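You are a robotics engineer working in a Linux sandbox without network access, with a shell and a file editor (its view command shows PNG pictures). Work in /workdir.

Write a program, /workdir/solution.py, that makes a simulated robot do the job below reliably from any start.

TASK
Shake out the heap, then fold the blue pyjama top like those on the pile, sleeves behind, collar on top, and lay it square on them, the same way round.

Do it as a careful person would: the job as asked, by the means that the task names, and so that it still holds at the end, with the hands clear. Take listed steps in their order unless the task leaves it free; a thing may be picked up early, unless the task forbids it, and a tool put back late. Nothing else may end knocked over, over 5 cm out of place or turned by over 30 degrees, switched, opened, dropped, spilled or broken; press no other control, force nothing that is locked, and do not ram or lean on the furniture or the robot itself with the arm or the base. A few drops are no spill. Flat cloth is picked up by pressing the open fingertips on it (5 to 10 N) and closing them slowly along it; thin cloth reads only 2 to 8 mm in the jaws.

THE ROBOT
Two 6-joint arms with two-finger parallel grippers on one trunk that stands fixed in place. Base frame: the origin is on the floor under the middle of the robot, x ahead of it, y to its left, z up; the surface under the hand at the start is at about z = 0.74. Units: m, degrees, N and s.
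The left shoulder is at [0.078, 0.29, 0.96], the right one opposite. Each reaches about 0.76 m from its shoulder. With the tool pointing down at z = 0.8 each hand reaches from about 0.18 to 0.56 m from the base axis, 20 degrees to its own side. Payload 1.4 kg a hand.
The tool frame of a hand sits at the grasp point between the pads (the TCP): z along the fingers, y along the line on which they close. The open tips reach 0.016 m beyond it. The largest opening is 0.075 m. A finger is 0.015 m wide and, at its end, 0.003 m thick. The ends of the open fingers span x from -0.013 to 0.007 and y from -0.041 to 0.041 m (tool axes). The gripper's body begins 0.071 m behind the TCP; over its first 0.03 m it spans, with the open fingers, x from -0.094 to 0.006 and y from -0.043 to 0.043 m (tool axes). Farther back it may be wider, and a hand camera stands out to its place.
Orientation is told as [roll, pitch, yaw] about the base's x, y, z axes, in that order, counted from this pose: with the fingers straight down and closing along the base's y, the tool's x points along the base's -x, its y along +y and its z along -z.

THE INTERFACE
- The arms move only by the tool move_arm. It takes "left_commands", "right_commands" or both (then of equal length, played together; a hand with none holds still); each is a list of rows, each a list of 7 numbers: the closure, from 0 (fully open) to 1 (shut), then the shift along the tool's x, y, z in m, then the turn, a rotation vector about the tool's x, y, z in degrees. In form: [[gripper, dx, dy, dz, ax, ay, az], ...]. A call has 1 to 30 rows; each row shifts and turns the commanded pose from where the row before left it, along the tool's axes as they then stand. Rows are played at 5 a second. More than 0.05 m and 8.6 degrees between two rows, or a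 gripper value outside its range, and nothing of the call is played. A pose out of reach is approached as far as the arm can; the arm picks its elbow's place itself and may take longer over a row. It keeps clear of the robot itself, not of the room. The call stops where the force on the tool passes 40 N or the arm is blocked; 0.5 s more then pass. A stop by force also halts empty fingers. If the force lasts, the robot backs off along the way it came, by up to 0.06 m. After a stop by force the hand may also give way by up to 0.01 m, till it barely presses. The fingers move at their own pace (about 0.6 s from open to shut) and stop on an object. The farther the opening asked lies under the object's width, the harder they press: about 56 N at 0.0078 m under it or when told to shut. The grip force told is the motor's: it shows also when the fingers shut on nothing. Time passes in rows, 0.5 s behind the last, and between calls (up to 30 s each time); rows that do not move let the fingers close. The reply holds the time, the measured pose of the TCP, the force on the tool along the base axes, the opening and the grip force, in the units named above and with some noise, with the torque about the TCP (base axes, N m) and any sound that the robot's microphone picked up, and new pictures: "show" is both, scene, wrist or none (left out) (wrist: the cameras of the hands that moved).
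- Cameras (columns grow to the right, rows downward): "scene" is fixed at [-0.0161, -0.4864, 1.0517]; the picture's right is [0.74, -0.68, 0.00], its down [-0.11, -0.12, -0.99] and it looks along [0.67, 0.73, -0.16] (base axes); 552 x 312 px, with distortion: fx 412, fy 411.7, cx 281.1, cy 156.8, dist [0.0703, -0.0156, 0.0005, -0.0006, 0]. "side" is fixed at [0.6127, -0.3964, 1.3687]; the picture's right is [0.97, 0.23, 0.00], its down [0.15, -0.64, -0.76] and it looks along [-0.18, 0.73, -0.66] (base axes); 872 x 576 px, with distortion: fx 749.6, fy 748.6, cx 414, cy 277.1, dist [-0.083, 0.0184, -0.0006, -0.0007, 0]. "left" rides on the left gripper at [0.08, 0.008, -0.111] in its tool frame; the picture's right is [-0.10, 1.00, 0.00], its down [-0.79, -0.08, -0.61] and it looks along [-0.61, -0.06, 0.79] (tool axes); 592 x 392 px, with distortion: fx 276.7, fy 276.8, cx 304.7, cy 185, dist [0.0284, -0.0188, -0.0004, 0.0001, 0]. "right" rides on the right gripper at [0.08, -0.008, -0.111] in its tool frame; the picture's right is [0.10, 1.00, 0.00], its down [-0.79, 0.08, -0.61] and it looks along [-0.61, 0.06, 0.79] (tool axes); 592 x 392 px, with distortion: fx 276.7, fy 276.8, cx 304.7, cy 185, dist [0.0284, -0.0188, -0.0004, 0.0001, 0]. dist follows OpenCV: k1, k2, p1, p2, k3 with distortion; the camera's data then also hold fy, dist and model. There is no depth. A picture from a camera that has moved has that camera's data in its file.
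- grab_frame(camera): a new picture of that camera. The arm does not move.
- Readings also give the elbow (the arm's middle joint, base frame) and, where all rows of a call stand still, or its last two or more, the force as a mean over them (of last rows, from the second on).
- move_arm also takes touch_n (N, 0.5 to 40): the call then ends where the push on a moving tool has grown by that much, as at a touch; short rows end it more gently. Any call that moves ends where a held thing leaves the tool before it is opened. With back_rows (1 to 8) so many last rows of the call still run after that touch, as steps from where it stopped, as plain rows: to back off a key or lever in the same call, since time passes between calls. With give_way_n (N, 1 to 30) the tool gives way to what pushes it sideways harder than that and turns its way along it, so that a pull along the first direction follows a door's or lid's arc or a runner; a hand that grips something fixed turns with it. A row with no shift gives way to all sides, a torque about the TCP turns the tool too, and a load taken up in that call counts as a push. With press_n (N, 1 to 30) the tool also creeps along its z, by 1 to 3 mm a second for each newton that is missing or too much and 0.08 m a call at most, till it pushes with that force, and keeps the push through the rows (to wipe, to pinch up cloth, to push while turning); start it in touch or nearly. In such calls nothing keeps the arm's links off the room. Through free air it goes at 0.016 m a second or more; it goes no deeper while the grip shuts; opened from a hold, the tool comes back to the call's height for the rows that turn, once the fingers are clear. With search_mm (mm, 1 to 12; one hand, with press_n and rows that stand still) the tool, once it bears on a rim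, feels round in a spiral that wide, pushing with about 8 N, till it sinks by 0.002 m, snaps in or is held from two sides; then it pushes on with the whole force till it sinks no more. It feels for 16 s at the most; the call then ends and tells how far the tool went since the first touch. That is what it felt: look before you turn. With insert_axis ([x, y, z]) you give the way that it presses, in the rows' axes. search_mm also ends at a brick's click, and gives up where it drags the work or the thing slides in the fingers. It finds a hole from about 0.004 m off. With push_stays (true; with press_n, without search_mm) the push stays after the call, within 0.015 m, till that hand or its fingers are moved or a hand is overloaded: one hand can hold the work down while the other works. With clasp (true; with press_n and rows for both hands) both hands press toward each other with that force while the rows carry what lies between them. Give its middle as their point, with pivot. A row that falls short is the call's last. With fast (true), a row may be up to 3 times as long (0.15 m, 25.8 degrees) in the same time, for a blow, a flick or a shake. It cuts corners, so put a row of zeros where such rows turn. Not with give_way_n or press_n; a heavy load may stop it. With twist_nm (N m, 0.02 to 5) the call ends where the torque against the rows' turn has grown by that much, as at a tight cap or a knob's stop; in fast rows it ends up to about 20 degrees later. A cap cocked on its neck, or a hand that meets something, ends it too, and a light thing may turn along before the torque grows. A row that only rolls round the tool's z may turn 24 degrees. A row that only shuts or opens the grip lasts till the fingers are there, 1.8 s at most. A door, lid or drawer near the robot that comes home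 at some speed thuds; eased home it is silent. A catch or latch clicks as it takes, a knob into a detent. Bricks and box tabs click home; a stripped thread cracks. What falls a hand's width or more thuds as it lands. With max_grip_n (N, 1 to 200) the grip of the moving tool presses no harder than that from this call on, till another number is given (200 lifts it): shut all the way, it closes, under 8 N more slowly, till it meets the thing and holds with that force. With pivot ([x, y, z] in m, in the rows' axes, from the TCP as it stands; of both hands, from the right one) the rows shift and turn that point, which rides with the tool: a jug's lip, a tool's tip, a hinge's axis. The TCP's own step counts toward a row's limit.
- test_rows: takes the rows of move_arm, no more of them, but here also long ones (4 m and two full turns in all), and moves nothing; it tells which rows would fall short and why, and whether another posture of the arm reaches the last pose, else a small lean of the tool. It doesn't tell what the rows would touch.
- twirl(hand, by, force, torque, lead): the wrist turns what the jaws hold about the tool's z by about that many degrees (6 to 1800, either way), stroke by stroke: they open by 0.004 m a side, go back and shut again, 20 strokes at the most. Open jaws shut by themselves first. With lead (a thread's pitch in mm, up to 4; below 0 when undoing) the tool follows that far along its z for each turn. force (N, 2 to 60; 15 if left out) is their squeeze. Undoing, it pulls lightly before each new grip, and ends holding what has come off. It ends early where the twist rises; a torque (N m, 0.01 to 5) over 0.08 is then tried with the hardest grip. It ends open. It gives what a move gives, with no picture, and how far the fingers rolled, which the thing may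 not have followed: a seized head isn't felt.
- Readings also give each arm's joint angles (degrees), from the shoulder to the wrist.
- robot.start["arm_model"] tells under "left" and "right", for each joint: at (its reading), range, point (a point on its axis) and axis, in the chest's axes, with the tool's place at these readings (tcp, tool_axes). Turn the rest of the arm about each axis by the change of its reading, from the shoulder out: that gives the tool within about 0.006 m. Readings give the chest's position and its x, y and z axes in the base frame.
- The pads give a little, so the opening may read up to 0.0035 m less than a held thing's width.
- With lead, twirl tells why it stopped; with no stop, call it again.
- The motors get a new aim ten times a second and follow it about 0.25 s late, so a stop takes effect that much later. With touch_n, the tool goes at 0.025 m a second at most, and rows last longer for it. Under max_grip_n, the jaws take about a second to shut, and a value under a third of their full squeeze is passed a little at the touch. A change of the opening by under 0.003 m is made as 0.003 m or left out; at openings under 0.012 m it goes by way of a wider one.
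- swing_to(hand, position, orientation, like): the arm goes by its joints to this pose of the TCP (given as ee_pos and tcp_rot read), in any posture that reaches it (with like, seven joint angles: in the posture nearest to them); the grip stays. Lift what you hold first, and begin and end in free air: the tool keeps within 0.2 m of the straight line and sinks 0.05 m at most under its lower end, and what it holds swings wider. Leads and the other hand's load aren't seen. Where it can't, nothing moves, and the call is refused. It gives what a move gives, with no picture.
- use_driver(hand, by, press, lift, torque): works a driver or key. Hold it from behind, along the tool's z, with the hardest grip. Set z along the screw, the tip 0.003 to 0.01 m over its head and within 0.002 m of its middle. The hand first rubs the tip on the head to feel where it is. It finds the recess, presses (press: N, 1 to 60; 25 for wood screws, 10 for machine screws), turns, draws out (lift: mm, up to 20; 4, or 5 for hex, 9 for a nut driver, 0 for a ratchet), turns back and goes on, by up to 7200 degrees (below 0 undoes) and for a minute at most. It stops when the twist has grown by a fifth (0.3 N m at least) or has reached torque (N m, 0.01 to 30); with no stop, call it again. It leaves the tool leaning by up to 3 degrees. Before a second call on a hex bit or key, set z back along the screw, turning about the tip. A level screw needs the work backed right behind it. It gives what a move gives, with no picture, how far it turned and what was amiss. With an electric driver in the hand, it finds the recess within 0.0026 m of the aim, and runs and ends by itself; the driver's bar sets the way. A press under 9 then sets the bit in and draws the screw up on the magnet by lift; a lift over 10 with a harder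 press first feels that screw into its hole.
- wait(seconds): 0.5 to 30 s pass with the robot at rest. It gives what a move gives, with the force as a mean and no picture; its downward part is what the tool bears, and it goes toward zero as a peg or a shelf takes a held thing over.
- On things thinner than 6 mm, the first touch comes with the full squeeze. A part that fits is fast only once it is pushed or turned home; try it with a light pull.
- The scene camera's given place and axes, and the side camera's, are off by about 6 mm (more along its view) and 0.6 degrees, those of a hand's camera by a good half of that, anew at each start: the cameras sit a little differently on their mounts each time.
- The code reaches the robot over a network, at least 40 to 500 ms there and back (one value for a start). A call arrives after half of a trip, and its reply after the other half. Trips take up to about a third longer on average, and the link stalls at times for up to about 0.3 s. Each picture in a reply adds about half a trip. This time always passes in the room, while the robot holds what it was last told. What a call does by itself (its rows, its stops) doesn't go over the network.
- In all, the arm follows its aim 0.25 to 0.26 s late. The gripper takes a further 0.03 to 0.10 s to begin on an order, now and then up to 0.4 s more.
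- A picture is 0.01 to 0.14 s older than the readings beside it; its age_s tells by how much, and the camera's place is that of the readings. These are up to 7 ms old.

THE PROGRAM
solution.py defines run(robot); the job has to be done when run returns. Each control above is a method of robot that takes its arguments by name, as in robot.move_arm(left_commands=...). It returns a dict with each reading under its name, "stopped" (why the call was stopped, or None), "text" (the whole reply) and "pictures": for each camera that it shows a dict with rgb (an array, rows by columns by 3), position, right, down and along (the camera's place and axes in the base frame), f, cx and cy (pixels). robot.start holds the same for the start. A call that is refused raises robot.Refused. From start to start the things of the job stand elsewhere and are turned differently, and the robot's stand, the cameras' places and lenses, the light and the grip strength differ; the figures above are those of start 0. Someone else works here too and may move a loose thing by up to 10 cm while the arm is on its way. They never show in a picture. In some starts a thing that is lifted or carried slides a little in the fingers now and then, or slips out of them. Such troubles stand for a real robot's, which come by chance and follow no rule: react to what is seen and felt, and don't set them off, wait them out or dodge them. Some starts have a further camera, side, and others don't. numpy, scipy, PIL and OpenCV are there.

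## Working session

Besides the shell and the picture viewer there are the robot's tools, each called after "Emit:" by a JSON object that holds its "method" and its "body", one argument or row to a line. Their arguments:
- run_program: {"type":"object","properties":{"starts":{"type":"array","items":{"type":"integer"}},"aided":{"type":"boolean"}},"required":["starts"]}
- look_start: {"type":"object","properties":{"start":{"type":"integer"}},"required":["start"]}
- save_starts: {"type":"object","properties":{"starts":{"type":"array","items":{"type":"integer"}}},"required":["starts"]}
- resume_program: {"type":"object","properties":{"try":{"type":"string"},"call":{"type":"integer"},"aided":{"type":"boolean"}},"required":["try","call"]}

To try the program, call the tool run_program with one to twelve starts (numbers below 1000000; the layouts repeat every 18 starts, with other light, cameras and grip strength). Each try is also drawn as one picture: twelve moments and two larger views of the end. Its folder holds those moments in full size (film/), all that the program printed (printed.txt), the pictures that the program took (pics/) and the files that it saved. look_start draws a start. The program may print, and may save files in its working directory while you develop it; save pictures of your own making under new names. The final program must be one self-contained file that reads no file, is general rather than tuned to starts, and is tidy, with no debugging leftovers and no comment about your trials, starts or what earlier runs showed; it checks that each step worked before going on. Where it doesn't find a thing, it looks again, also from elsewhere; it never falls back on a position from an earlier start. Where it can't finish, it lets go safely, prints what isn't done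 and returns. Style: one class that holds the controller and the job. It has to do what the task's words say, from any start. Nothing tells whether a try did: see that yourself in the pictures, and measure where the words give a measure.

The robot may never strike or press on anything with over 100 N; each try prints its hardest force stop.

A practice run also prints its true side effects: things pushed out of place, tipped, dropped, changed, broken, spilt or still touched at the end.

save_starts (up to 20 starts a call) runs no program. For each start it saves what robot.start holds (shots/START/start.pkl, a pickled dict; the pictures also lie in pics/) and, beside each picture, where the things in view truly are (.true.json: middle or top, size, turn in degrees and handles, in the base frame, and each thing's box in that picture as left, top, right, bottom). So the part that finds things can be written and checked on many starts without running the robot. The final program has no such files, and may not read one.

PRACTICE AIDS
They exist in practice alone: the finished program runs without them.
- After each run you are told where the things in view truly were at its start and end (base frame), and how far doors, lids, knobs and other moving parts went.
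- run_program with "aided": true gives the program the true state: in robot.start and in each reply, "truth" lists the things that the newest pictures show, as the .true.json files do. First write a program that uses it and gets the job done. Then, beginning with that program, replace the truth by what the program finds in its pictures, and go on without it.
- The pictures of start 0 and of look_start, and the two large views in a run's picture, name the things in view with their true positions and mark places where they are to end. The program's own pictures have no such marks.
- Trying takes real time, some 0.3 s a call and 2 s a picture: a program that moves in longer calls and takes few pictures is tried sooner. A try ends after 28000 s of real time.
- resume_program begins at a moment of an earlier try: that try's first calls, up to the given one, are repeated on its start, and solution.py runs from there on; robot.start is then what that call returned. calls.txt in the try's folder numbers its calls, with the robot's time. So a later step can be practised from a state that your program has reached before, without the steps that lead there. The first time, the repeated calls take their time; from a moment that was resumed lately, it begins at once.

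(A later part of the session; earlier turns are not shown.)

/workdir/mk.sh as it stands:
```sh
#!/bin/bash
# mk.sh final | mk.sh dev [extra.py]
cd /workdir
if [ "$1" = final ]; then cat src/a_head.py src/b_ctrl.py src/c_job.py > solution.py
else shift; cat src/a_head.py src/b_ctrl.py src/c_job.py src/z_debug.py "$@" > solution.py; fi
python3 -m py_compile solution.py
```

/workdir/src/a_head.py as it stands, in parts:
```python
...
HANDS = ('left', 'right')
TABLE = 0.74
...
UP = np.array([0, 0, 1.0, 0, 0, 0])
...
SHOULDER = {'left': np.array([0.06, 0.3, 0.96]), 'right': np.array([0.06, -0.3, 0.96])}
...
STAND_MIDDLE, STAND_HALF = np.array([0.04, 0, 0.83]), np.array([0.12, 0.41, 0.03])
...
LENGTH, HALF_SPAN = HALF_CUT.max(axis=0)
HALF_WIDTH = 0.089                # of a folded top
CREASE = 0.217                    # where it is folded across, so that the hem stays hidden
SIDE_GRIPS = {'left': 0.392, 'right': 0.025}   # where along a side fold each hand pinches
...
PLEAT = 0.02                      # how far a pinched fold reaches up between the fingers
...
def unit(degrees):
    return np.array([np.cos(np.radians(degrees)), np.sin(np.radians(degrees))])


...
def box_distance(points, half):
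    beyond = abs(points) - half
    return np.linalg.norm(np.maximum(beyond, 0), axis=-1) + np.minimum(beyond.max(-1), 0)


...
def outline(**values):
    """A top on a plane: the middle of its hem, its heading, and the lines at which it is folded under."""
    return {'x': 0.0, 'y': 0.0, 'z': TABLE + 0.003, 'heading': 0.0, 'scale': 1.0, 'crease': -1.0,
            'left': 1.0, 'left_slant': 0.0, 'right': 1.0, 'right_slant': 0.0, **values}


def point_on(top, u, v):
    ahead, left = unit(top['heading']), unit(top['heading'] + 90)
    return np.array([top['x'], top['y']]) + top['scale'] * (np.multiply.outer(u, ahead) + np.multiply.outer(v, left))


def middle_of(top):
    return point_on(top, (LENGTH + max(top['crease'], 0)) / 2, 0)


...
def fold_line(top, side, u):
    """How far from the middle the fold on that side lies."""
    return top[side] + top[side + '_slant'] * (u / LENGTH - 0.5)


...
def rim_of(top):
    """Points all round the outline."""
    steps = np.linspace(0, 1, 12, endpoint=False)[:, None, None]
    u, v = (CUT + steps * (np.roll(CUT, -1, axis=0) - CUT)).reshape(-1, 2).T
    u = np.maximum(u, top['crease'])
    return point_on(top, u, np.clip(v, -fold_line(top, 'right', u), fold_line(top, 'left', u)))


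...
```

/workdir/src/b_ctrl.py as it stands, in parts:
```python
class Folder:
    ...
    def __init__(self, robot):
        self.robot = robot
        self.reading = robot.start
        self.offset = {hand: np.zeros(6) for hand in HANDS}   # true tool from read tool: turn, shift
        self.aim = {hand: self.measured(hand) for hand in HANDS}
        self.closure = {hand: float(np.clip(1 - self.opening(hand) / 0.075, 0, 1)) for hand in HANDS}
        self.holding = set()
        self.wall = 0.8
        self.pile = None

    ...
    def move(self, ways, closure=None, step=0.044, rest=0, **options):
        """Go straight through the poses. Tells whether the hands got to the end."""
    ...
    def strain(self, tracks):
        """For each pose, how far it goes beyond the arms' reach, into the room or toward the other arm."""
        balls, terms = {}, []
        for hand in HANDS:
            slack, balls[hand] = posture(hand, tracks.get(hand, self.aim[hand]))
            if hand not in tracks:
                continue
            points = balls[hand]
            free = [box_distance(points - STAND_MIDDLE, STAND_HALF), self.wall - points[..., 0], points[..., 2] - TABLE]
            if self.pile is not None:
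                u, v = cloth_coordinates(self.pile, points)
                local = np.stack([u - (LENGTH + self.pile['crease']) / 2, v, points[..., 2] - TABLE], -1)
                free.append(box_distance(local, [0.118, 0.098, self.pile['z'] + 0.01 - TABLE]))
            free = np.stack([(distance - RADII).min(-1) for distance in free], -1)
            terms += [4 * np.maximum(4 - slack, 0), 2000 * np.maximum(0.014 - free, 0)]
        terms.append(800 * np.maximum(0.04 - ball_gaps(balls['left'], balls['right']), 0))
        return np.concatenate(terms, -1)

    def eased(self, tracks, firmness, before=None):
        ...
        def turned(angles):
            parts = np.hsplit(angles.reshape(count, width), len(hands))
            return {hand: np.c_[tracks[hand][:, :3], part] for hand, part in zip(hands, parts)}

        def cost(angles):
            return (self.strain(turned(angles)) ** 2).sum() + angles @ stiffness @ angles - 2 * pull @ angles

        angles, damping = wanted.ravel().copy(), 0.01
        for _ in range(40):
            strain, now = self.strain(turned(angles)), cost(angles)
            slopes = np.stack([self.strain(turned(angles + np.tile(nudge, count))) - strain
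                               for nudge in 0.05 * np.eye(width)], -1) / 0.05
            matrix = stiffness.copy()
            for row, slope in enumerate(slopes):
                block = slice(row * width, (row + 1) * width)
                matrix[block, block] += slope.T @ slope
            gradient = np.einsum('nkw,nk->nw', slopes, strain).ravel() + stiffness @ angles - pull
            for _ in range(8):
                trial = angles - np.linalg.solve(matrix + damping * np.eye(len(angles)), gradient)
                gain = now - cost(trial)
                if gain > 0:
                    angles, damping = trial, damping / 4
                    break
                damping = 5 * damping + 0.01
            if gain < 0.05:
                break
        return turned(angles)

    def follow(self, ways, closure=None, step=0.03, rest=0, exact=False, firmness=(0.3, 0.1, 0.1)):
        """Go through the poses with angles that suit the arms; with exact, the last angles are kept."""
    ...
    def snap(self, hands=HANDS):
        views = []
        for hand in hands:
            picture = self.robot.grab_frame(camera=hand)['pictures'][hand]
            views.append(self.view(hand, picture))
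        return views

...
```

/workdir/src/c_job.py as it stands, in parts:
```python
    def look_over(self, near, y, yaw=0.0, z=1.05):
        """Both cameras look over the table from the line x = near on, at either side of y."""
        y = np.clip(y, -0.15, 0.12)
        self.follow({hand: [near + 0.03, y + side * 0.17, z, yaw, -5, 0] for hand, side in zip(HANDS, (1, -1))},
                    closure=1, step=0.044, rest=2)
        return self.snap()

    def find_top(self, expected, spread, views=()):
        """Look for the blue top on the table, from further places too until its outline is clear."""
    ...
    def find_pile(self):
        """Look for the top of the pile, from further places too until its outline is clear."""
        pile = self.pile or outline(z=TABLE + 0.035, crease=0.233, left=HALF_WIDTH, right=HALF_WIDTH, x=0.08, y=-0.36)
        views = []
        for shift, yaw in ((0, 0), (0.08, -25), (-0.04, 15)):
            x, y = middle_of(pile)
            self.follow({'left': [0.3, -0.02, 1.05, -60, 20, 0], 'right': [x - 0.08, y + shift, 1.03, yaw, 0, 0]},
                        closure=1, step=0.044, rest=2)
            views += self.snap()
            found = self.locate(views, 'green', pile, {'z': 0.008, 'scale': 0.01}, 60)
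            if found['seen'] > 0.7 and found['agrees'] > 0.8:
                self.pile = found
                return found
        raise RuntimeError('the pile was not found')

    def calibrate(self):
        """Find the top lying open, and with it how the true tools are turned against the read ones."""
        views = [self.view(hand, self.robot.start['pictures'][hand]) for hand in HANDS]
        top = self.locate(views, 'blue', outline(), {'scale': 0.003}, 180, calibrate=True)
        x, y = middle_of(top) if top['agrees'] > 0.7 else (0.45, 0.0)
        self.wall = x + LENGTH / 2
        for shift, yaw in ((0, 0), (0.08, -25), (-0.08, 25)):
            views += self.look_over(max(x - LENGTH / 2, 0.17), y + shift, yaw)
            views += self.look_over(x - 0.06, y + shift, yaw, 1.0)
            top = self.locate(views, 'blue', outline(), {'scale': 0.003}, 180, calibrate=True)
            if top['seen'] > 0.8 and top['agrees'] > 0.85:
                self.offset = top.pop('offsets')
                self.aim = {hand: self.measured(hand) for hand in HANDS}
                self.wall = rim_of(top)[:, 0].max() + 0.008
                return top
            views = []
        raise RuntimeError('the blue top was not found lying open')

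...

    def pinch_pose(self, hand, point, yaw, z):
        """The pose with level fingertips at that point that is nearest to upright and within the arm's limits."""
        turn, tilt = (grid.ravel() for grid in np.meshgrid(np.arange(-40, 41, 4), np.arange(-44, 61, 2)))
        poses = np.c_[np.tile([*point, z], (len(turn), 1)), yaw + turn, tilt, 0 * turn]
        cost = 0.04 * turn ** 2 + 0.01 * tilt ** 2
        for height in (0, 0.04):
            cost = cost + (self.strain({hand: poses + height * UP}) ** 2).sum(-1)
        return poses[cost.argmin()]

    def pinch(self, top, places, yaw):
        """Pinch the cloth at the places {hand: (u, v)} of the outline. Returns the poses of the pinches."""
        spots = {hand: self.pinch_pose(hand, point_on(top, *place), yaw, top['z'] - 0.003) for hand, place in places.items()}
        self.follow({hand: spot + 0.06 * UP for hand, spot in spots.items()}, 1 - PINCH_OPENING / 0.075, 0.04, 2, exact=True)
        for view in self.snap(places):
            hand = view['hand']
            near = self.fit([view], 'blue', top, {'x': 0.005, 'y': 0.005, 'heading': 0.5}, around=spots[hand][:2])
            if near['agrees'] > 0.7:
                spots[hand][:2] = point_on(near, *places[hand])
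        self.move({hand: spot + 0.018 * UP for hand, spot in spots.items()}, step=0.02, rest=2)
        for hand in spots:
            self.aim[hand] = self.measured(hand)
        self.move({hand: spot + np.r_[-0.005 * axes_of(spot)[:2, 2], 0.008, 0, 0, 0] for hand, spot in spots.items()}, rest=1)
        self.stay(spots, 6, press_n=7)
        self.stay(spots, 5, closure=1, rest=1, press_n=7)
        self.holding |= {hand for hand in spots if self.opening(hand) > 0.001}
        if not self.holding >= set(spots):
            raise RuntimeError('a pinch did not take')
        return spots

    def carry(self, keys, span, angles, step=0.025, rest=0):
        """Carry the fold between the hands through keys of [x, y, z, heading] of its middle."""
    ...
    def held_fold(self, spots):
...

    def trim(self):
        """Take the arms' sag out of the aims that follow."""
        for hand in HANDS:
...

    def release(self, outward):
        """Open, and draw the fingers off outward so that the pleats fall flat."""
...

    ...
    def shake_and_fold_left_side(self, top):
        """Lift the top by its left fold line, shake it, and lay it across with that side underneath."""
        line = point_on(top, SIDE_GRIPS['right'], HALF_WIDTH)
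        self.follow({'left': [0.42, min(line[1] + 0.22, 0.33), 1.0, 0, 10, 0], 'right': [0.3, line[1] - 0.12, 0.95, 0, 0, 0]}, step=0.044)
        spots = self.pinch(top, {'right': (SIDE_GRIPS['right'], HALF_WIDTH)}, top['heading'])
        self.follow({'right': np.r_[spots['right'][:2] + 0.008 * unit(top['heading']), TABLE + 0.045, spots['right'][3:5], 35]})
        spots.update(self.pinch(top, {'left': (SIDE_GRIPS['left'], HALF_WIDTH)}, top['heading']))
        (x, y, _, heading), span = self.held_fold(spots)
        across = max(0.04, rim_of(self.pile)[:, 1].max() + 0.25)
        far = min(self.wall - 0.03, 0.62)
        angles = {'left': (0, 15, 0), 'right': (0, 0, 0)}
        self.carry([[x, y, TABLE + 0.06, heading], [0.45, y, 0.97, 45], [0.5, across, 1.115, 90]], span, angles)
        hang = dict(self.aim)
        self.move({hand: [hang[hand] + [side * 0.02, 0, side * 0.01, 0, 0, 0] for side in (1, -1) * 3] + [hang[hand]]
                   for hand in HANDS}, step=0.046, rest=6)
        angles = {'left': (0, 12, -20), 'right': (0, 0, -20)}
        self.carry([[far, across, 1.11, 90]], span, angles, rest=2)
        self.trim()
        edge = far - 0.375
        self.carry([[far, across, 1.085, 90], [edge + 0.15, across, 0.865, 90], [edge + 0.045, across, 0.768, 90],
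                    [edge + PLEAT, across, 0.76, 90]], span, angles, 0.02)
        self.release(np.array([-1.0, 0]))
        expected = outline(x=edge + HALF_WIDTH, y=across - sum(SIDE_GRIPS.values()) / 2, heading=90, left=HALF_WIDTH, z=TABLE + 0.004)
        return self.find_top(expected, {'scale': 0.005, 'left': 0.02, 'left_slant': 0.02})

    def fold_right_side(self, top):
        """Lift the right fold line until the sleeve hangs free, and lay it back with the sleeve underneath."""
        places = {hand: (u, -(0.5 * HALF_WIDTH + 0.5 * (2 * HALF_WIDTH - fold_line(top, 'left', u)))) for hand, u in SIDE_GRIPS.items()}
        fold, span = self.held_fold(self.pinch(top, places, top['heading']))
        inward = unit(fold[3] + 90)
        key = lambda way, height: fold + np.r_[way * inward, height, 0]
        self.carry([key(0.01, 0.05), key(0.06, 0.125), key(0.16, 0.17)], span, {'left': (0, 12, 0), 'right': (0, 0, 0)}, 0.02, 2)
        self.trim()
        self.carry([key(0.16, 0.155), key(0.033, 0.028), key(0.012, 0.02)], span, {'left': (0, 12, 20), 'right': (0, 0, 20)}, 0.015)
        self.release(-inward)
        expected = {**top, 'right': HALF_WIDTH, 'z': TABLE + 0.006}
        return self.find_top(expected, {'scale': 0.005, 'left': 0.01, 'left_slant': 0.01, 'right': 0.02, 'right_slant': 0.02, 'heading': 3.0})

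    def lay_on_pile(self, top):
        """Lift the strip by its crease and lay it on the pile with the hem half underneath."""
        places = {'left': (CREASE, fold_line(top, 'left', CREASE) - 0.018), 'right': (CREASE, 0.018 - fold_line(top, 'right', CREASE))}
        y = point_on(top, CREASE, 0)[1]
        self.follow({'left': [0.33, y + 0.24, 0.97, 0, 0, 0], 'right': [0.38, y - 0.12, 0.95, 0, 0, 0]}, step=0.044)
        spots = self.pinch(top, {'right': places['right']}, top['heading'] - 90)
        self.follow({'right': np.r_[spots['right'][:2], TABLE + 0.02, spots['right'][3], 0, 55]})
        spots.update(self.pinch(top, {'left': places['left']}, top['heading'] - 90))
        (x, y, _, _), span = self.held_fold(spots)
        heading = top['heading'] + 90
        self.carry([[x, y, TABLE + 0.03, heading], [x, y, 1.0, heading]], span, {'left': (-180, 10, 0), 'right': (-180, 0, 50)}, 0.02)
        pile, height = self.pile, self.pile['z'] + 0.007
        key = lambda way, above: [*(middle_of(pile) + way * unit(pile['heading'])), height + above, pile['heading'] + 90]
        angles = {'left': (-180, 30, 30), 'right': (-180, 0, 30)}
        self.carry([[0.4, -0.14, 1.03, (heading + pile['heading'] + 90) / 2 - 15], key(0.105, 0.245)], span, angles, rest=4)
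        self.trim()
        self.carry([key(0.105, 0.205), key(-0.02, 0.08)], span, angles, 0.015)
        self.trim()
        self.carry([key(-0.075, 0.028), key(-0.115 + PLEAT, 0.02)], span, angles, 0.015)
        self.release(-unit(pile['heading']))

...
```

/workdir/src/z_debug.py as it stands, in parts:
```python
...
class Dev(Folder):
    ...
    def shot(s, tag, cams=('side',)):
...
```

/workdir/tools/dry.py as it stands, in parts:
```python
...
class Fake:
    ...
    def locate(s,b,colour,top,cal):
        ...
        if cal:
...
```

```bash
cd /workdir && python3 - <<'E'
s=open('src/c_job.py').read()
a=s.index("    def pinch_pose("); b=s.index("        self.follow({hand: spot + 0.06 * UP")
s=s[:a]+'''    def pinch_poses(self, wanted):
        """The poses with level fingertips that are nearest to the wanted ones and within the arms' limits."""
        turns, tilts = (grid.ravel() for grid in np.meshgrid(np.arange(-40, 41, 4), np.arange(-44, 47, 2)))
        poses = dict(wanted)
        for hand in list(wanted) * len(wanted):
            trials = np.c_[np.tile(wanted[hand][:3], (len(turns), 1)), wanted[hand][3] + turns, tilts, 0 * tilts]
            cost = 0.06 * turns ** 2 + 0.01 * (tilts - wanted[hand][4]) ** 2
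            for height in (0, 0.04):
                tracks = {**{other: np.tile(pose, (len(turns), 1)) for other, pose in poses.items()}, hand: trials}
                cost = cost + (self.strain({name: track + height * UP for name, track in tracks.items()}) ** 2).sum(-1)
            poses[hand] = trials[cost.argmin()]
        return poses

    def pinch(self, top, places, yaw):
        """Pinch the cloth at the places {hand: (u, v, tilt)} of the outline. Returns the poses of the pinches."""
        spots = self.pinch_poses({hand: np.r_[point_on(top, u, v), top['z'] - 0.003, yaw, tilt, 0]
                                  for hand, (u, v, tilt) in places.items()})
'''+s[b:]
s=s.replace("point_on(near, *places[hand])","point_on(near, *places[hand][:2])")
s=s.replace("{'right': (SIDE_GRIPS['right'], HALF_WIDTH)}","{'right': (SIDE_GRIPS['right'], HALF_WIDTH, 0)}").replace("{'left': (SIDE_GRIPS['left'], HALF_WIDTH)}","{'left': (SIDE_GRIPS['left'], HALF_WIDTH, 20)}")
s=s.replace("fold_line(top, 'left', u)))) for hand","fold_line(top, 'left', u))), 0) for hand")
s=s.replace("def look_over(self, near, y, yaw=0.0, z=1.05):","def look_over(self, near, y, yaw=0.0):").replace("[near + 0.03, y + side * 0.17, z, yaw, -5, 0]","[max(near + 0.03, 0.22), y + side * 0.17, 0.99, yaw, -5, 0]").replace("self.look_over(x - 0.06, y + shift, yaw, 1.0)","self.look_over(x - 0.06, y + shift, yaw)")
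s=s.replace("spots['right'][3:5], 35]})","spots['right'][3:5], 30]}, exact=True)")
s=s.replace("spots['right'][3], 0, 55]})","spots['right'][3], -20, 50]}, exact=True)")
s=s.replace("fold_line(top, 'left', CREASE) - 0.018)","fold_line(top, 'left', CREASE) - 0.018, 40)").replace("0.018 - fold_line(top, 'right', CREASE))","0.018 - fold_line(top, 'right', CREASE), 0)")
s=s.replace("[0.5, across, 1.115, 90]], span, angles)","[0.46, across, 1.11, 90]], span, angles)").replace("[side * 0.02, 0, side * 0.01, 0, 0, 0] for side in (1, -1) * 3]","[side * 0.02, 0, -side * 0.008, 0, 0, 0] for side in (1, -1) * 3]")
s=s.replace("far = min(self.wall - 0.03, 0.62)","far = min(self.wall - 0.025, 0.65)").replace("edge = far - 0.375","edge = far - 0.37")
open('src/c_job.py','w').write(s)
E
cat > dev/f1.py <<'E'
def sfold(s, top, theta, delta):
    line = point_on(top, SIDE_GRIPS['right'], HALF_WIDTH)
    s.follow({'left': [0.42, min(line[1] + 0.22, 0.33), 1.0, 0, 10, 0], 'right': [0.3, line[1] - 0.12, 0.95, 0, 0, 0]}, step=0.044)
    spots = s.pinch(top, {'right': (SIDE_GRIPS['right'], HALF_WIDTH, 0)}, top['heading'])
    s.follow({'right': np.r_[spots['right'][:2] + 0.008 * unit(top['heading']), TABLE + 0.045, spots['right'][3:5], 30]}, exact=True)
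    spots.update(s.pinch(top, {'left': (SIDE_GRIPS['left'], HALF_WIDTH, 20)}, top['heading']))
    (x, y, _, heading), span = s.held_fold(spots)
    M = np.array([min(s.wall - 0.235, 0.42), max(0.03, rim_of(s.pile)[:, 1].max() + 0.26)]); n = unit(theta + 90)
    key = lambda way, height: [*(M + way * n), TABLE + height, theta]
    angles = {'left': (0, 20, 0), 'right': (0, 0, 0)}
    s.carry([[x, y, TABLE + 0.06, heading], [min(x, 0.43), y, 0.97, theta / 2], key(0.04, 0.37)], span, angles)
    hang = dict(s.aim)
    s.move({hand: [hang[hand] + [*(side * 0.02 * n), -0.008 + side * 0.008, 0, 0, 0] for side in (1, -1) * 3] + [hang[hand]] for hand in HANDS}, step=0.046, rest=6)
    s.carry([key(0.11, 0.36)], span, angles, rest=2); s.trim()
    s.carry([key(0.11, 0.338), key(-0.04, 0.205)], span, angles, 0.02); s.trim()
    s.carry([key(-0.089, 0.158 + delta)], span, angles, 0.015, rest=2)
    angles = {'left': (0, 15, -20), 'right': (0, 0, -20)}
    s.carry([key(0.046, 0.028), key(0.074, 0.02)], span, angles, 0.015)
    s.release(n)
    o = M - sum(SIDE_GRIPS.values()) / 2 * unit(theta)
    return s.find_top(outline(x=o[0], y=o[1], heading=theta, left=HALF_WIDTH, right=HALF_WIDTH, z=TABLE + 0.006), {'scale': 0.005, 'left': 0.02, 'left_slant': 0.02, 'right': 0.02, 'right_slant': 0.02, 'heading': 3.0})
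def lay2(s, top):
    places = {'left': (CREASE, fold_line(top, 'left', CREASE) - 0.018, 42), 'right': (CREASE, 0.018 - fold_line(top, 'right', CREASE), -8)}
    spots = s.pinch(top, places, top['heading'] - 90)
    (x, y, _, heading), span = s.held_fold(spots)
    s.carry([[x, y, TABLE + 0.03, heading], [x, y, 1.0, heading]], span, {'left': (-180, 42, 0), 'right': (-180, -5, 10)}, 0.02)
    pile, height = s.pile, s.pile['z'] + 0.007
    key = lambda way, above: [*(middle_of(pile) + way * unit(pile['heading'])), height + above, pile['heading'] + 90]
    angles = {'left': (-180, 42, 30), 'right': (-180, 0, 30)}
    s.carry([[0.42, -0.14, 1.03, (heading + pile['heading'] + 90) / 2], key(0.105, 0.24)], span, angles, rest=4); s.trim()
    s.carry([key(0.105, 0.205), key(-0.02, 0.08)], span, angles, 0.015); s.trim()
    s.carry([key(-0.075, 0.028), key(-0.115 + PLEAT, 0.02)], span, angles, 0.015)
    s.release(-unit(pile['heading']))
def main(s):
    top = s.calibrate(); s.find_pile(); top = s.find_top(top, {'scale': 0.003})
    f = round(s.robot.start['pictures']['left']['f'], 1); old = f in OLD
    if old: top = s.fold_right_side(s.shake_and_fold_left_side(top))
    else: top = sfold(s, top, 58, 0)
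    s.shot('strip', ('side', 'scene')); s.find_pile()
    if np.linalg.norm(point_on(s.pile, LENGTH, HALF_WIDTH) - SHOULDER['left'][:2]) > 0.795: raise RuntimeError('the pile is out of reach')
    s.lay_on_pile(top) if old else lay2(s, top)
    x, y = middle_of(s.pile)
    s.follow({'left': [0.3, -0.02, 1.05, -60, 20, 0], 'right': [x - 0.08, y, 1.03, 0, 0, 0]}, closure=1, step=0.044, rest=2)
    V = s.snap()
    s.locate(V, 'blue', {**s.pile, 'z': s.pile['z'] + 0.018}, {'left': 0.02, 'right': 0.02, 'crease': 0.02}, 10)
E
python3 - <<'E'
import pickle
f={n:round(pickle.load(open(f'/workdir/shots/{n}/start.pkl','rb'))['pictures']['left']['f'],1) for n in (7,13,15,25,3,21,6,24,10,14,17,19,20)}
print(f); open('/workdir/dev/f1.py','a').write(f"OLD={[f[n] for n in (7,13,15)]}\n")
E
./mk.sh dev dev/f1.py && python3 tools/dry.py 25 | sed 's/  */ /g; s/ e\[[^]]*\] F[-0-9]*//g' | grep -v 'pinch n[136] '; python3 tools/dry.py 7 13 15 21 24 10 14 17 19 12 16 0 4 2>&1| sed 's/  */ /g; s/ e\[[^]]*\] F[-0-9]*//g' | grep -E '=====|STRAIN|WALLS|Not|Error'
```

```text
{7: 276.7, 13: 276.7, 15: 276.7, 25: 276.7, 3: 276.7, 21: 276.7, 6: 276.7, 24: 276.7, 10: 276.7, 14: 276.7, 17: 276.7, 19: 276.7, 20: 276.7}
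===== 25
#1 2s look_ove n3 |l [0.22 0.202 0.99 ] [-0. -2. -0.] w4.0 |r [ 0.22 -0.138 0.99 ] [ 0. -2. 0.] w4.0
#2 4s look_ove n4 |l [0.383 0.202 0.99 ] [-0. 2. -2.] w4.0 |r [ 0.383 -0.138 0.99 ] [-0. 3. 3.] w4.0
#3 7s find_pil n10 |l [ 0.3 -0.02 1.05] [-57. 18. -0.] w4.0 |r [ 0.342 -0.36 1.03 ] [-0. 8. -1.] w4.0
#4 11s look_ove n11 |l [0.22 0.202 0.99 ] [-2. -0. -0.] w4.0 |r [ 0.22 -0.138 0.99 ] [-0. -3. -1.] w4.0
#5 13s shake_an n6 |l [0.42 0.33 1. ] [-0. 6. -0.] w4.0 |r [0.3 0.002 0.95 ] [-0. -1. -0.] w4.0
#10 23s pinch n5 |r [0.215 0.122 0.748] [ -0. -22. 0.] w4.0 T0.00 lean0.0
#11 25s shake_an n4 |r [0.222 0.122 0.788] [ -0. -22. 30.] w4.0
#12 28s pinch n9 |l [0.581 0.12 0.8 ] [-0. 26. -0.] w60.0
#16 35s pinch n5 |l [0.578 0.12 0.748] [-0. 26. -0.] w4.0 T-0.01 lean-0.0
#17 41s carry n27 |l [0.46 0.224 1.113] [ 84. 24. -27.] w4.0 |r [ 0.46 -0.144 1.113] [ 88. 17. -22.] w4.0
#18 45s shake_an n7 |l [0.46 0.224 1.113] [ 84. 24. -27.] w4.0 |r [ 0.46 -0.144 1.113] [ 88. 17. -22.] w4.0
#19 48s carry n7 |l [0.621 0.224 1.113] [ 89. 13. -42.] w4.0 |r [ 0.621 -0.144 1.113] [ 90. 13. -45.] w4.0
#20 56s carry n31 |l [0.271 0.224 0.76 ] [ 90. 11. -20.] w4.0 |r [ 0.271 -0.144 0.76 ] [ 90. -0. -20.] w4.0
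#21 57s release n1 |l [0.271 0.224 0.76 ] [ 90. 11. -20.] w41.2 |r [ 0.271 -0.144 0.76 ] [ 90. -0. -20.] w41.2
#22 59s release n7 |l [0.241 0.224 0.87 ] [ 90. 9. -11.] w41.2 |r [ 0.241 -0.144 0.87 ] [ 90. -0. -11.] w41.2
#23 64s look_ove n15 |l [0.281 0.226 0.99 ] [ 3. -3. -2.] w4.0 |r [ 0.281 -0.114 0.99 ] [ 3. -2. 1.] w4.0
#24 67s pinch n12 |l [0.429 0.224 0.801] [90. -0. -0.] w60.0 |r [ 0.429 -0.144 0.801] [90. -0. 0.] w60.0
#28 75s pinch n5 |l [0.429 0.224 0.749] [90. -0. -0.] w4.0 T0.01 lean-0.0 |r [ 0.429 -0.144 0.749] [90. -0. 0.] w4.0 T-0.01 lean0.0
#29 79s carry n14 |l [0.269 0.224 0.914] [90. 12. 0.] w4.0 |r [ 0.269 -0.143 0.914] [90. -0. 0.] w4.0
#30 83s carry n17 |l [0.417 0.223 0.761] [90. 12. 20.] w4.0 |r [ 0.417 -0.144 0.761] [90. 0. 20.] w4.0
#31 85s release n1 |l [0.417 0.223 0.761] [90. 12. 20.] w41.2 |r [ 0.417 -0.144 0.761] [90. 0. 20.] w41.2
#32 87s release n7 |l [0.447 0.223 0.871] [90. 10. 13.] w41.2 |r [ 0.447 -0.144 0.871] [90. 3. 11.] w41.2
#33 91s look_ove n15 |l [0.281 0.226 0.99 ] [ 3. -3. 2.] w4.0 |r [ 0.281 -0.114 0.99 ] [ 3. -3. 2.] w4.0
#34 95s find_pil n11 |l [ 0.3 -0.02 1.05] [-57. 18. 1.] w4.0 |r [ 0.269 -0.405 1.03 ] [ 0. 7. -2.] w4.0
#35 98s lay_on_p n10 |l [0.33 0.289 0.97 ] [-3. 4. 0.] w4.0 |r [ 0.38 -0.072 0.95 ] [ 0. 2. -0.] w4.0
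#36 100s pinch n5 |r [0.411 0.049 0.803] [ 0. 2. -0.] w60.0
#40 107s pinch n5 |r [0.411 0.048 0.751] [-0. 2. -0.] w4.0 T-0.00 lean-0.0
#41 110s lay_on_p n9 |r [0.411 0.048 0.763] [ -0. -20. 50.] w4.0
#42 113s pinch n8 |l [0.269 0.048 0.803] [-0. -2. 0.] w60.0
#46 120s pinch n5 |l [0.269 0.048 0.751] [-0. -2. 0.] w4.0 T-0.01 lean0.0
#47 124s carry n15 |l [0.269 0.048 1.003] [ 0. 11. -2.] w4.0 |r [0.411 0.049 1.003] [ 0. 0. 52.] w4.0
#48 134s carry n36 |l [ 0.442 -0.318 1.03 ] [-82. 58. 49.] w4.0 |r [ 0.464 -0.459 1.03 ] [-80. -2. 31.] w4.0
#49 139s carry n19 |l [ 0.318 -0.338 0.862] [-82. 41. 46.] w4.0 |r [ 0.34 -0.478 0.862] [-80. -4. 39.] w4.0
#50 141s carry n8 |l [ 0.244 -0.35 0.802] [-87. 42. 15.] w4.0 |r [ 0.266 -0.49 0.802] [-81. -2. 30.] w4.0
#51 143s release n1 |l [ 0.244 -0.35 0.802] [-87. 42. 15.] w41.2 |r [ 0.266 -0.49 0.802] [-81. -2. 30.] w41.2
#52 145s release n7 |l [ 0.214 -0.354 0.912] [-85. 49. 4.] w41.2 |r [ 0.237 -0.495 0.912] [-82. 4. 14.] w41.2
#53 149s n13 |l [ 0.3 -0.02 1.05] [-61. 24. 0.] w4.0 |r [ 0.269 -0.405 1.03 ] [-3. 7. -2.] w4.0
real 3
WALLS far/left/right [0.019 0.112 0.053] time 149
===== 7
WALLS far/left/right [0.019 0.112 0.053] time 149
===== 13
#41 110s lay_on_p n10 STRAIN 14@((9), (0)) |r [0.44 0.048 0.763] [ -0. -20. 50.] w4.0
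WALLS far/left/right [0.019 0.122 0.026] time 149
===== 15
#41 110s lay_on_p n10 STRAIN 14@((9), (0)) |r [0.44 0.048 0.763] [ -0. -20. 50.] w4.0
WALLS far/left/right [0.019 0.153 0.082] time 151
===== 21
WALLS far/left/right [0.018 0.124 0.067] time 150
===== 24
WALLS far/left/right [0.017 0.162 0.019] time 150
===== 10
WALLS far/left/right [0.017 0.11 0.081] time 152
===== 14
#17 58s carry n97 STRAIN 380@((81), (3)) |l [0.46 0.224 1.113] [53. 52. -6.] w4.0 |r [ 0.46 -0.143 1.113] [ 70. 31. -14.] w4.0
#18 62s shake_an n7 STRAIN 19@((1), (3)) |l [0.46 0.224 1.113] [53. 52. -6.] w4.0 |r [ 0.46 -0.143 1.113] [ 70. 31. -14.] w4.0
#19 114s carry n222 STRAIN 260@((128), (5)) |l [0.65 0.224 1.113] [ 84. 54. -65.] w4.0 |r [ 0.65 -0.143 1.113] [119. 25. -66.] w4.0
Not done: the pile is out of reach
WALLS far/left/right [ 0.022 -0.051 0.24 ] time 163
===== 17
#17 66s carry n134 STRAIN 379@((114), (3)) |l [0.46 0.241 1.113] [-173. 176. 51.] w4.0 |r [ 0.46 -0.126 1.113] [ 83. 26. -18.] w4.0
#18 70s shake_an n7 STRAIN 256@((1), (3)) |l [0.46 0.241 1.113] [-173. 176. 51.] w4.0 |r [ 0.46 -0.126 1.113] [ 83. 26. -18.] w4.0
#19 329s carry n1120 STRAIN 726@((838), (0)) |l [0.65 0.241 1.113] [ -88. -127. -77.] w4.0 |r [ 0.65 -0.126 1.113] [ -97. -108. -5.] w4.0
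#20 352s carry n98 STRAIN 36@((0), (17)) |l [0.3 0.241 0.76 ] [ 90. 12. -20.] w4.0 |r [ 0.3 -0.126 0.76 ] [ 90. -0. -20.] w4.0
#41 407s lay_on_p n11 STRAIN 28@((10), (0)) |r [0.44 0.066 0.763] [ -0. -20. 50.] w4.0
WALLS far/left/right [-0.171 0.078 0.029] time 448
===== 19
Not done: the pile is out of reach
WALLS far/left/right [0.017 0.103 0.247] time 96
===== 12
Not done: the pile is out of reach
WALLS far/left/right [0.017 0.093 0.142] time 95
===== 16
Not done: the pile is out of reach
WALLS far/left/right [0.019 0.088 0.167] time 97
===== 0
#41 113s lay_on_p n10 STRAIN 14@((9), (0)) |r [0.44 0.048 0.763] [ -0. -20. 50.] w4.0
WALLS far/left/right [ 0.031 0.179 -0.025] time 154
===== 4
#17 50s carry n63 STRAIN 336@((45), (3)) |l [0.46 0.224 1.113] [-130. 142. 2.] w4.0 |r [ 0.46 -0.144 1.113] [ 43. 37. -23.] w4.0
#18 53s shake_an n7 STRAIN 274@((1), (3)) |l [0.46 0.224 1.113] [-130. 142. 2.] w4.0 |r [ 0.46 -0.144 1.113] [ 43. 37. -23.] w4.0
#19 91s carry n159 STRAIN 375@((34), (3)) |l [0.65 0.224 1.113] [110. -1. -52.] w4.0 |r [ 0.65 -0.144 1.113] [ -99. -101. -29.] w4.0
Not done: the pile is out of reach
WALLS far/left/right [ 0.01 -0.036 0.185] time 153
```

```bash
cd /workdir && python3 - <<'E'
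s=open('src/b_ctrl.py').read()
s=s.replace("""                trial = angles - np.linalg.solve(matrix + damping * np.eye(len(angles)), gradient)
""","""                trial = angles - np.clip(np.linalg.solve(matrix + damping * np.eye(len(angles)), gradient), -6, 6)
""").replace("for _ in range(40):","for _ in range(60):")
s=s.replace("""            free = [box_distance(points - STAND_MIDDLE, STAND_HALF), self.wall - points[..., 0], points[..., 2] - TABLE]
""","""            free = [box_distance(points - STAND_MIDDLE, STAND_HALF), points[..., 2] - TABLE, self.wall - points[..., 0],
                    self.left_wall - points[..., 1], points[..., 1] - self.right_wall]
""").replace("        self.wall = 0.8\n","        self.wall, self.left_wall, self.right_wall = 0.8, 0.39, -0.7\n")
open('src/b_ctrl.py','w').write(s)
s=open('src/c_job.py').read()
s=s.replace("""                self.pile = found
""","""                self.pile, self.right_wall = found, rim_of(found)[:, 1].min() - 0.08
""")
open('src/c_job.py','w').write(s)
import pickle
s=open('dev/f1.py').read(); s=s[:s.index('OLD=')].replace("round(s.robot.start['pictures']['left']['f'], 1)","list(s.robot.start['left_ee_pos'])")
s+=f"OLD={[list(pickle.load(open(f'/workdir/shots/{n}/start.pkl','rb'))['left_ee_pos']) for n in (7,13,15)]}\n"; open('dev/f1.py','w').write(s); print(s[-120:])
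E
./mk.sh dev dev/f1.py && python3 tools/dry.py 25 | sed 's/  */ /g; s/ e\[[^]]*\] F[-0-9]*//g' | grep -v 'pinch n[136] ' | tail -26; python3 tools/dry.py 7 13 15 21 24 10 14 17 19 12 16 0 4 2>&1| sed 's/  */ /g; s/ e\[[^]]*\] F[-0-9]*//g' | grep -E '=====|STRAIN|WALLS|Not|Error'
```

```text
, 'right': 0.02, 'crease': 0.02}, 10)
OLD=[[0.3014, 0.1485, 1.0104], [0.3009, 0.1446, 0.992], [0.3079, 0.2497, 0.9777]]

#5 13s sfold n6 |l [0.42 0.33 1. ] [-0. 6. 3.] w4.0 |r [0.3 0.002 0.95 ] [-0. -1. -0.] w4.0
#10 23s pinch n5 |r [0.215 0.122 0.748] [ -0. -22. 0.] w4.0 T0.00 lean0.0
#11 25s sfold n4 |r [0.222 0.122 0.788] [ -0. -22. 30.] w4.0
#12 28s pinch n9 |l [0.581 0.12 0.8 ] [-0. 26. 0.] w60.0
#16 35s pinch n5 |l [0.578 0.12 0.748] [-0. 26. 0.] w4.0 T-0.01 lean0.0
#17 41s carry n24 |l [0.475 0.207 1.113] [ 54. 30. -18.] w4.0 |r [ 0.28 -0.104 1.113] [57. 24. -5.] w4.0
#18 44s sfold n7 |l [0.475 0.207 1.113] [ 54. 30. -18.] w4.0 |r [ 0.28 -0.104 1.113] [57. 24. -5.] w4.0
#19 46s carry n4 |l [0.415 0.244 1.103] [ 57. 27. -13.] w4.0 |r [ 0.221 -0.067 1.103] [58. 23. -4.] w4.0
#20 50s carry n15 |l [0.542 0.164 0.945] [58. 21. -5.] w4.0 |r [ 0.348 -0.147 0.945] [58. -0. 0.] w4.0
#21 53s carry n5 |l [0.584 0.138 0.898] [ 58. 26. -10.] w4.0 |r [ 0.39 -0.173 0.898] [58. -0. 0.] w4.0
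#22 56s carry n15 |l [0.446 0.225 0.76 ] [ 58. 16. -19.] w4.0 |r [ 0.251 -0.086 0.76 ] [ 58. -3. -15.] w4.0
#23 58s release n1 |l [0.446 0.225 0.76 ] [ 58. 16. -19.] w41.2 |r [ 0.251 -0.086 0.76 ] [ 58. -3. -15.] w41.2
#24 60s release n7 |l [0.42 0.241 0.87 ] [ 58. 16. -19.] w41.2 |r [ 0.226 -0.071 0.87 ] [ 58. -6. -10.] w41.2
#25 64s look_ove n13 |l [0.255 0.214 0.99 ] [ 2. -5. -1.] w4.0 |r [ 0.255 -0.126 0.99 ] [ 2. -4. 0.] w4.0
#26 68s find_pil n11 |l [ 0.3 -0.02 1.05] [-57. 18. 0.] w4.0 |r [ 0.269 -0.405 1.03 ] [ 0. 7. -2.] w4.0
#27 72s pinch n13 |l [0.356 0.075 0.803] [-32. 44. 0.] w60.0 |r [ 0.476 -0. 0.803] [-44. -2. 0.] w60.0
#31 79s pinch n5 |l [0.353 0.077 0.751] [-32. 44. 0.] w4.0 T-0.01 lean0.0 |r [ 0.476 -0.001 0.751] [-44. -2. 0.] w4.0 T0.01 lean0.0
#32 83s carry n16 |l [0.356 0.075 1.003] [-32. 38. 2.] w4.0 |r [ 0.476 -0. 1.003] [-29. -7. 27.] w4.0
#33 89s carry n22 |l [ 0.442 -0.318 1.025] [-81. 62. 42.] w4.0 |r [ 0.464 -0.459 1.025] [-80. 2. 30.] w4.0
#34 93s carry n16 |l [ 0.318 -0.338 0.862] [-82. 48. 29.] w4.0 |r [ 0.34 -0.478 0.862] [-82. 7. 30.] w4.0
#35 96s carry n8 |l [ 0.244 -0.35 0.802] [-86. 51. 13.] w4.0 |r [ 0.266 -0.49 0.802] [-84. 11. 20.] w4.0
#36 97s release n1 |l [ 0.244 -0.35 0.802] [-86. 51. 13.] w41.2 |r [ 0.266 -0.49 0.802] [-84. 11. 20.] w41.2
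#37 99s release n7 |l [ 0.214 -0.354 0.912] [-87. 52. 6.] w41.2 |r [ 0.237 -0.495 0.912] [-86. 13. 14.] w41.2
#38 104s n15 |l [ 0.3 -0.02 1.05] [-61. 25. 1.] w4.0 |r [ 0.269 -0.405 1.03 ] [-3. 8. -1.] w4.0
real 2
WALLS far/left/right [0.019 0.116 0.082] time 104
===== 7
WALLS far/left/right [0.019 0.116 0.082] time 151
===== 13
#41 110s lay_on_p n10 STRAIN 14@((9), (0)) |r [0.44 0.048 0.763] [ -0. -20. 50.] w4.0
WALLS far/left/right [0.019 0.126 0.073] time 148
===== 15
#41 110s lay_on_p n10 STRAIN 14@((9), (0)) |r [0.44 0.048 0.763] [ -0. -20. 50.] w4.0
WALLS far/left/right [0.019 0.158 0.118] time 149
===== 21
WALLS far/left/right [0.018 0.128 0.086] time 106
===== 24
WALLS far/left/right [0.017 0.17 0.049] time 104
===== 10
WALLS far/left/right [0.017 0.111 0.102] time 108
===== 14
Not done: the pile is out of reach
WALLS far/left/right [0.038 0.046 0.241] time 67
===== 17
WALLS far/left/right [0.018 0.209 0.051] time 110
===== 19
Not done: the pile is out of reach
WALLS far/left/right [0.017 0.103 0.248] time 68
===== 12
Not done: the pile is out of reach
WALLS far/left/right [0.017 0.093 0.142] time 68
===== 16
Not done: the pile is out of reach
WALLS far/left/right [0.019 0.088 0.168] time 68
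===== 0
WALLS far/left/right [0.035 0.186 0.014] time 108
===== 4
Not done: the pile is out of reach
WALLS far/left/right [0.022 0.084 0.186] time 67
```

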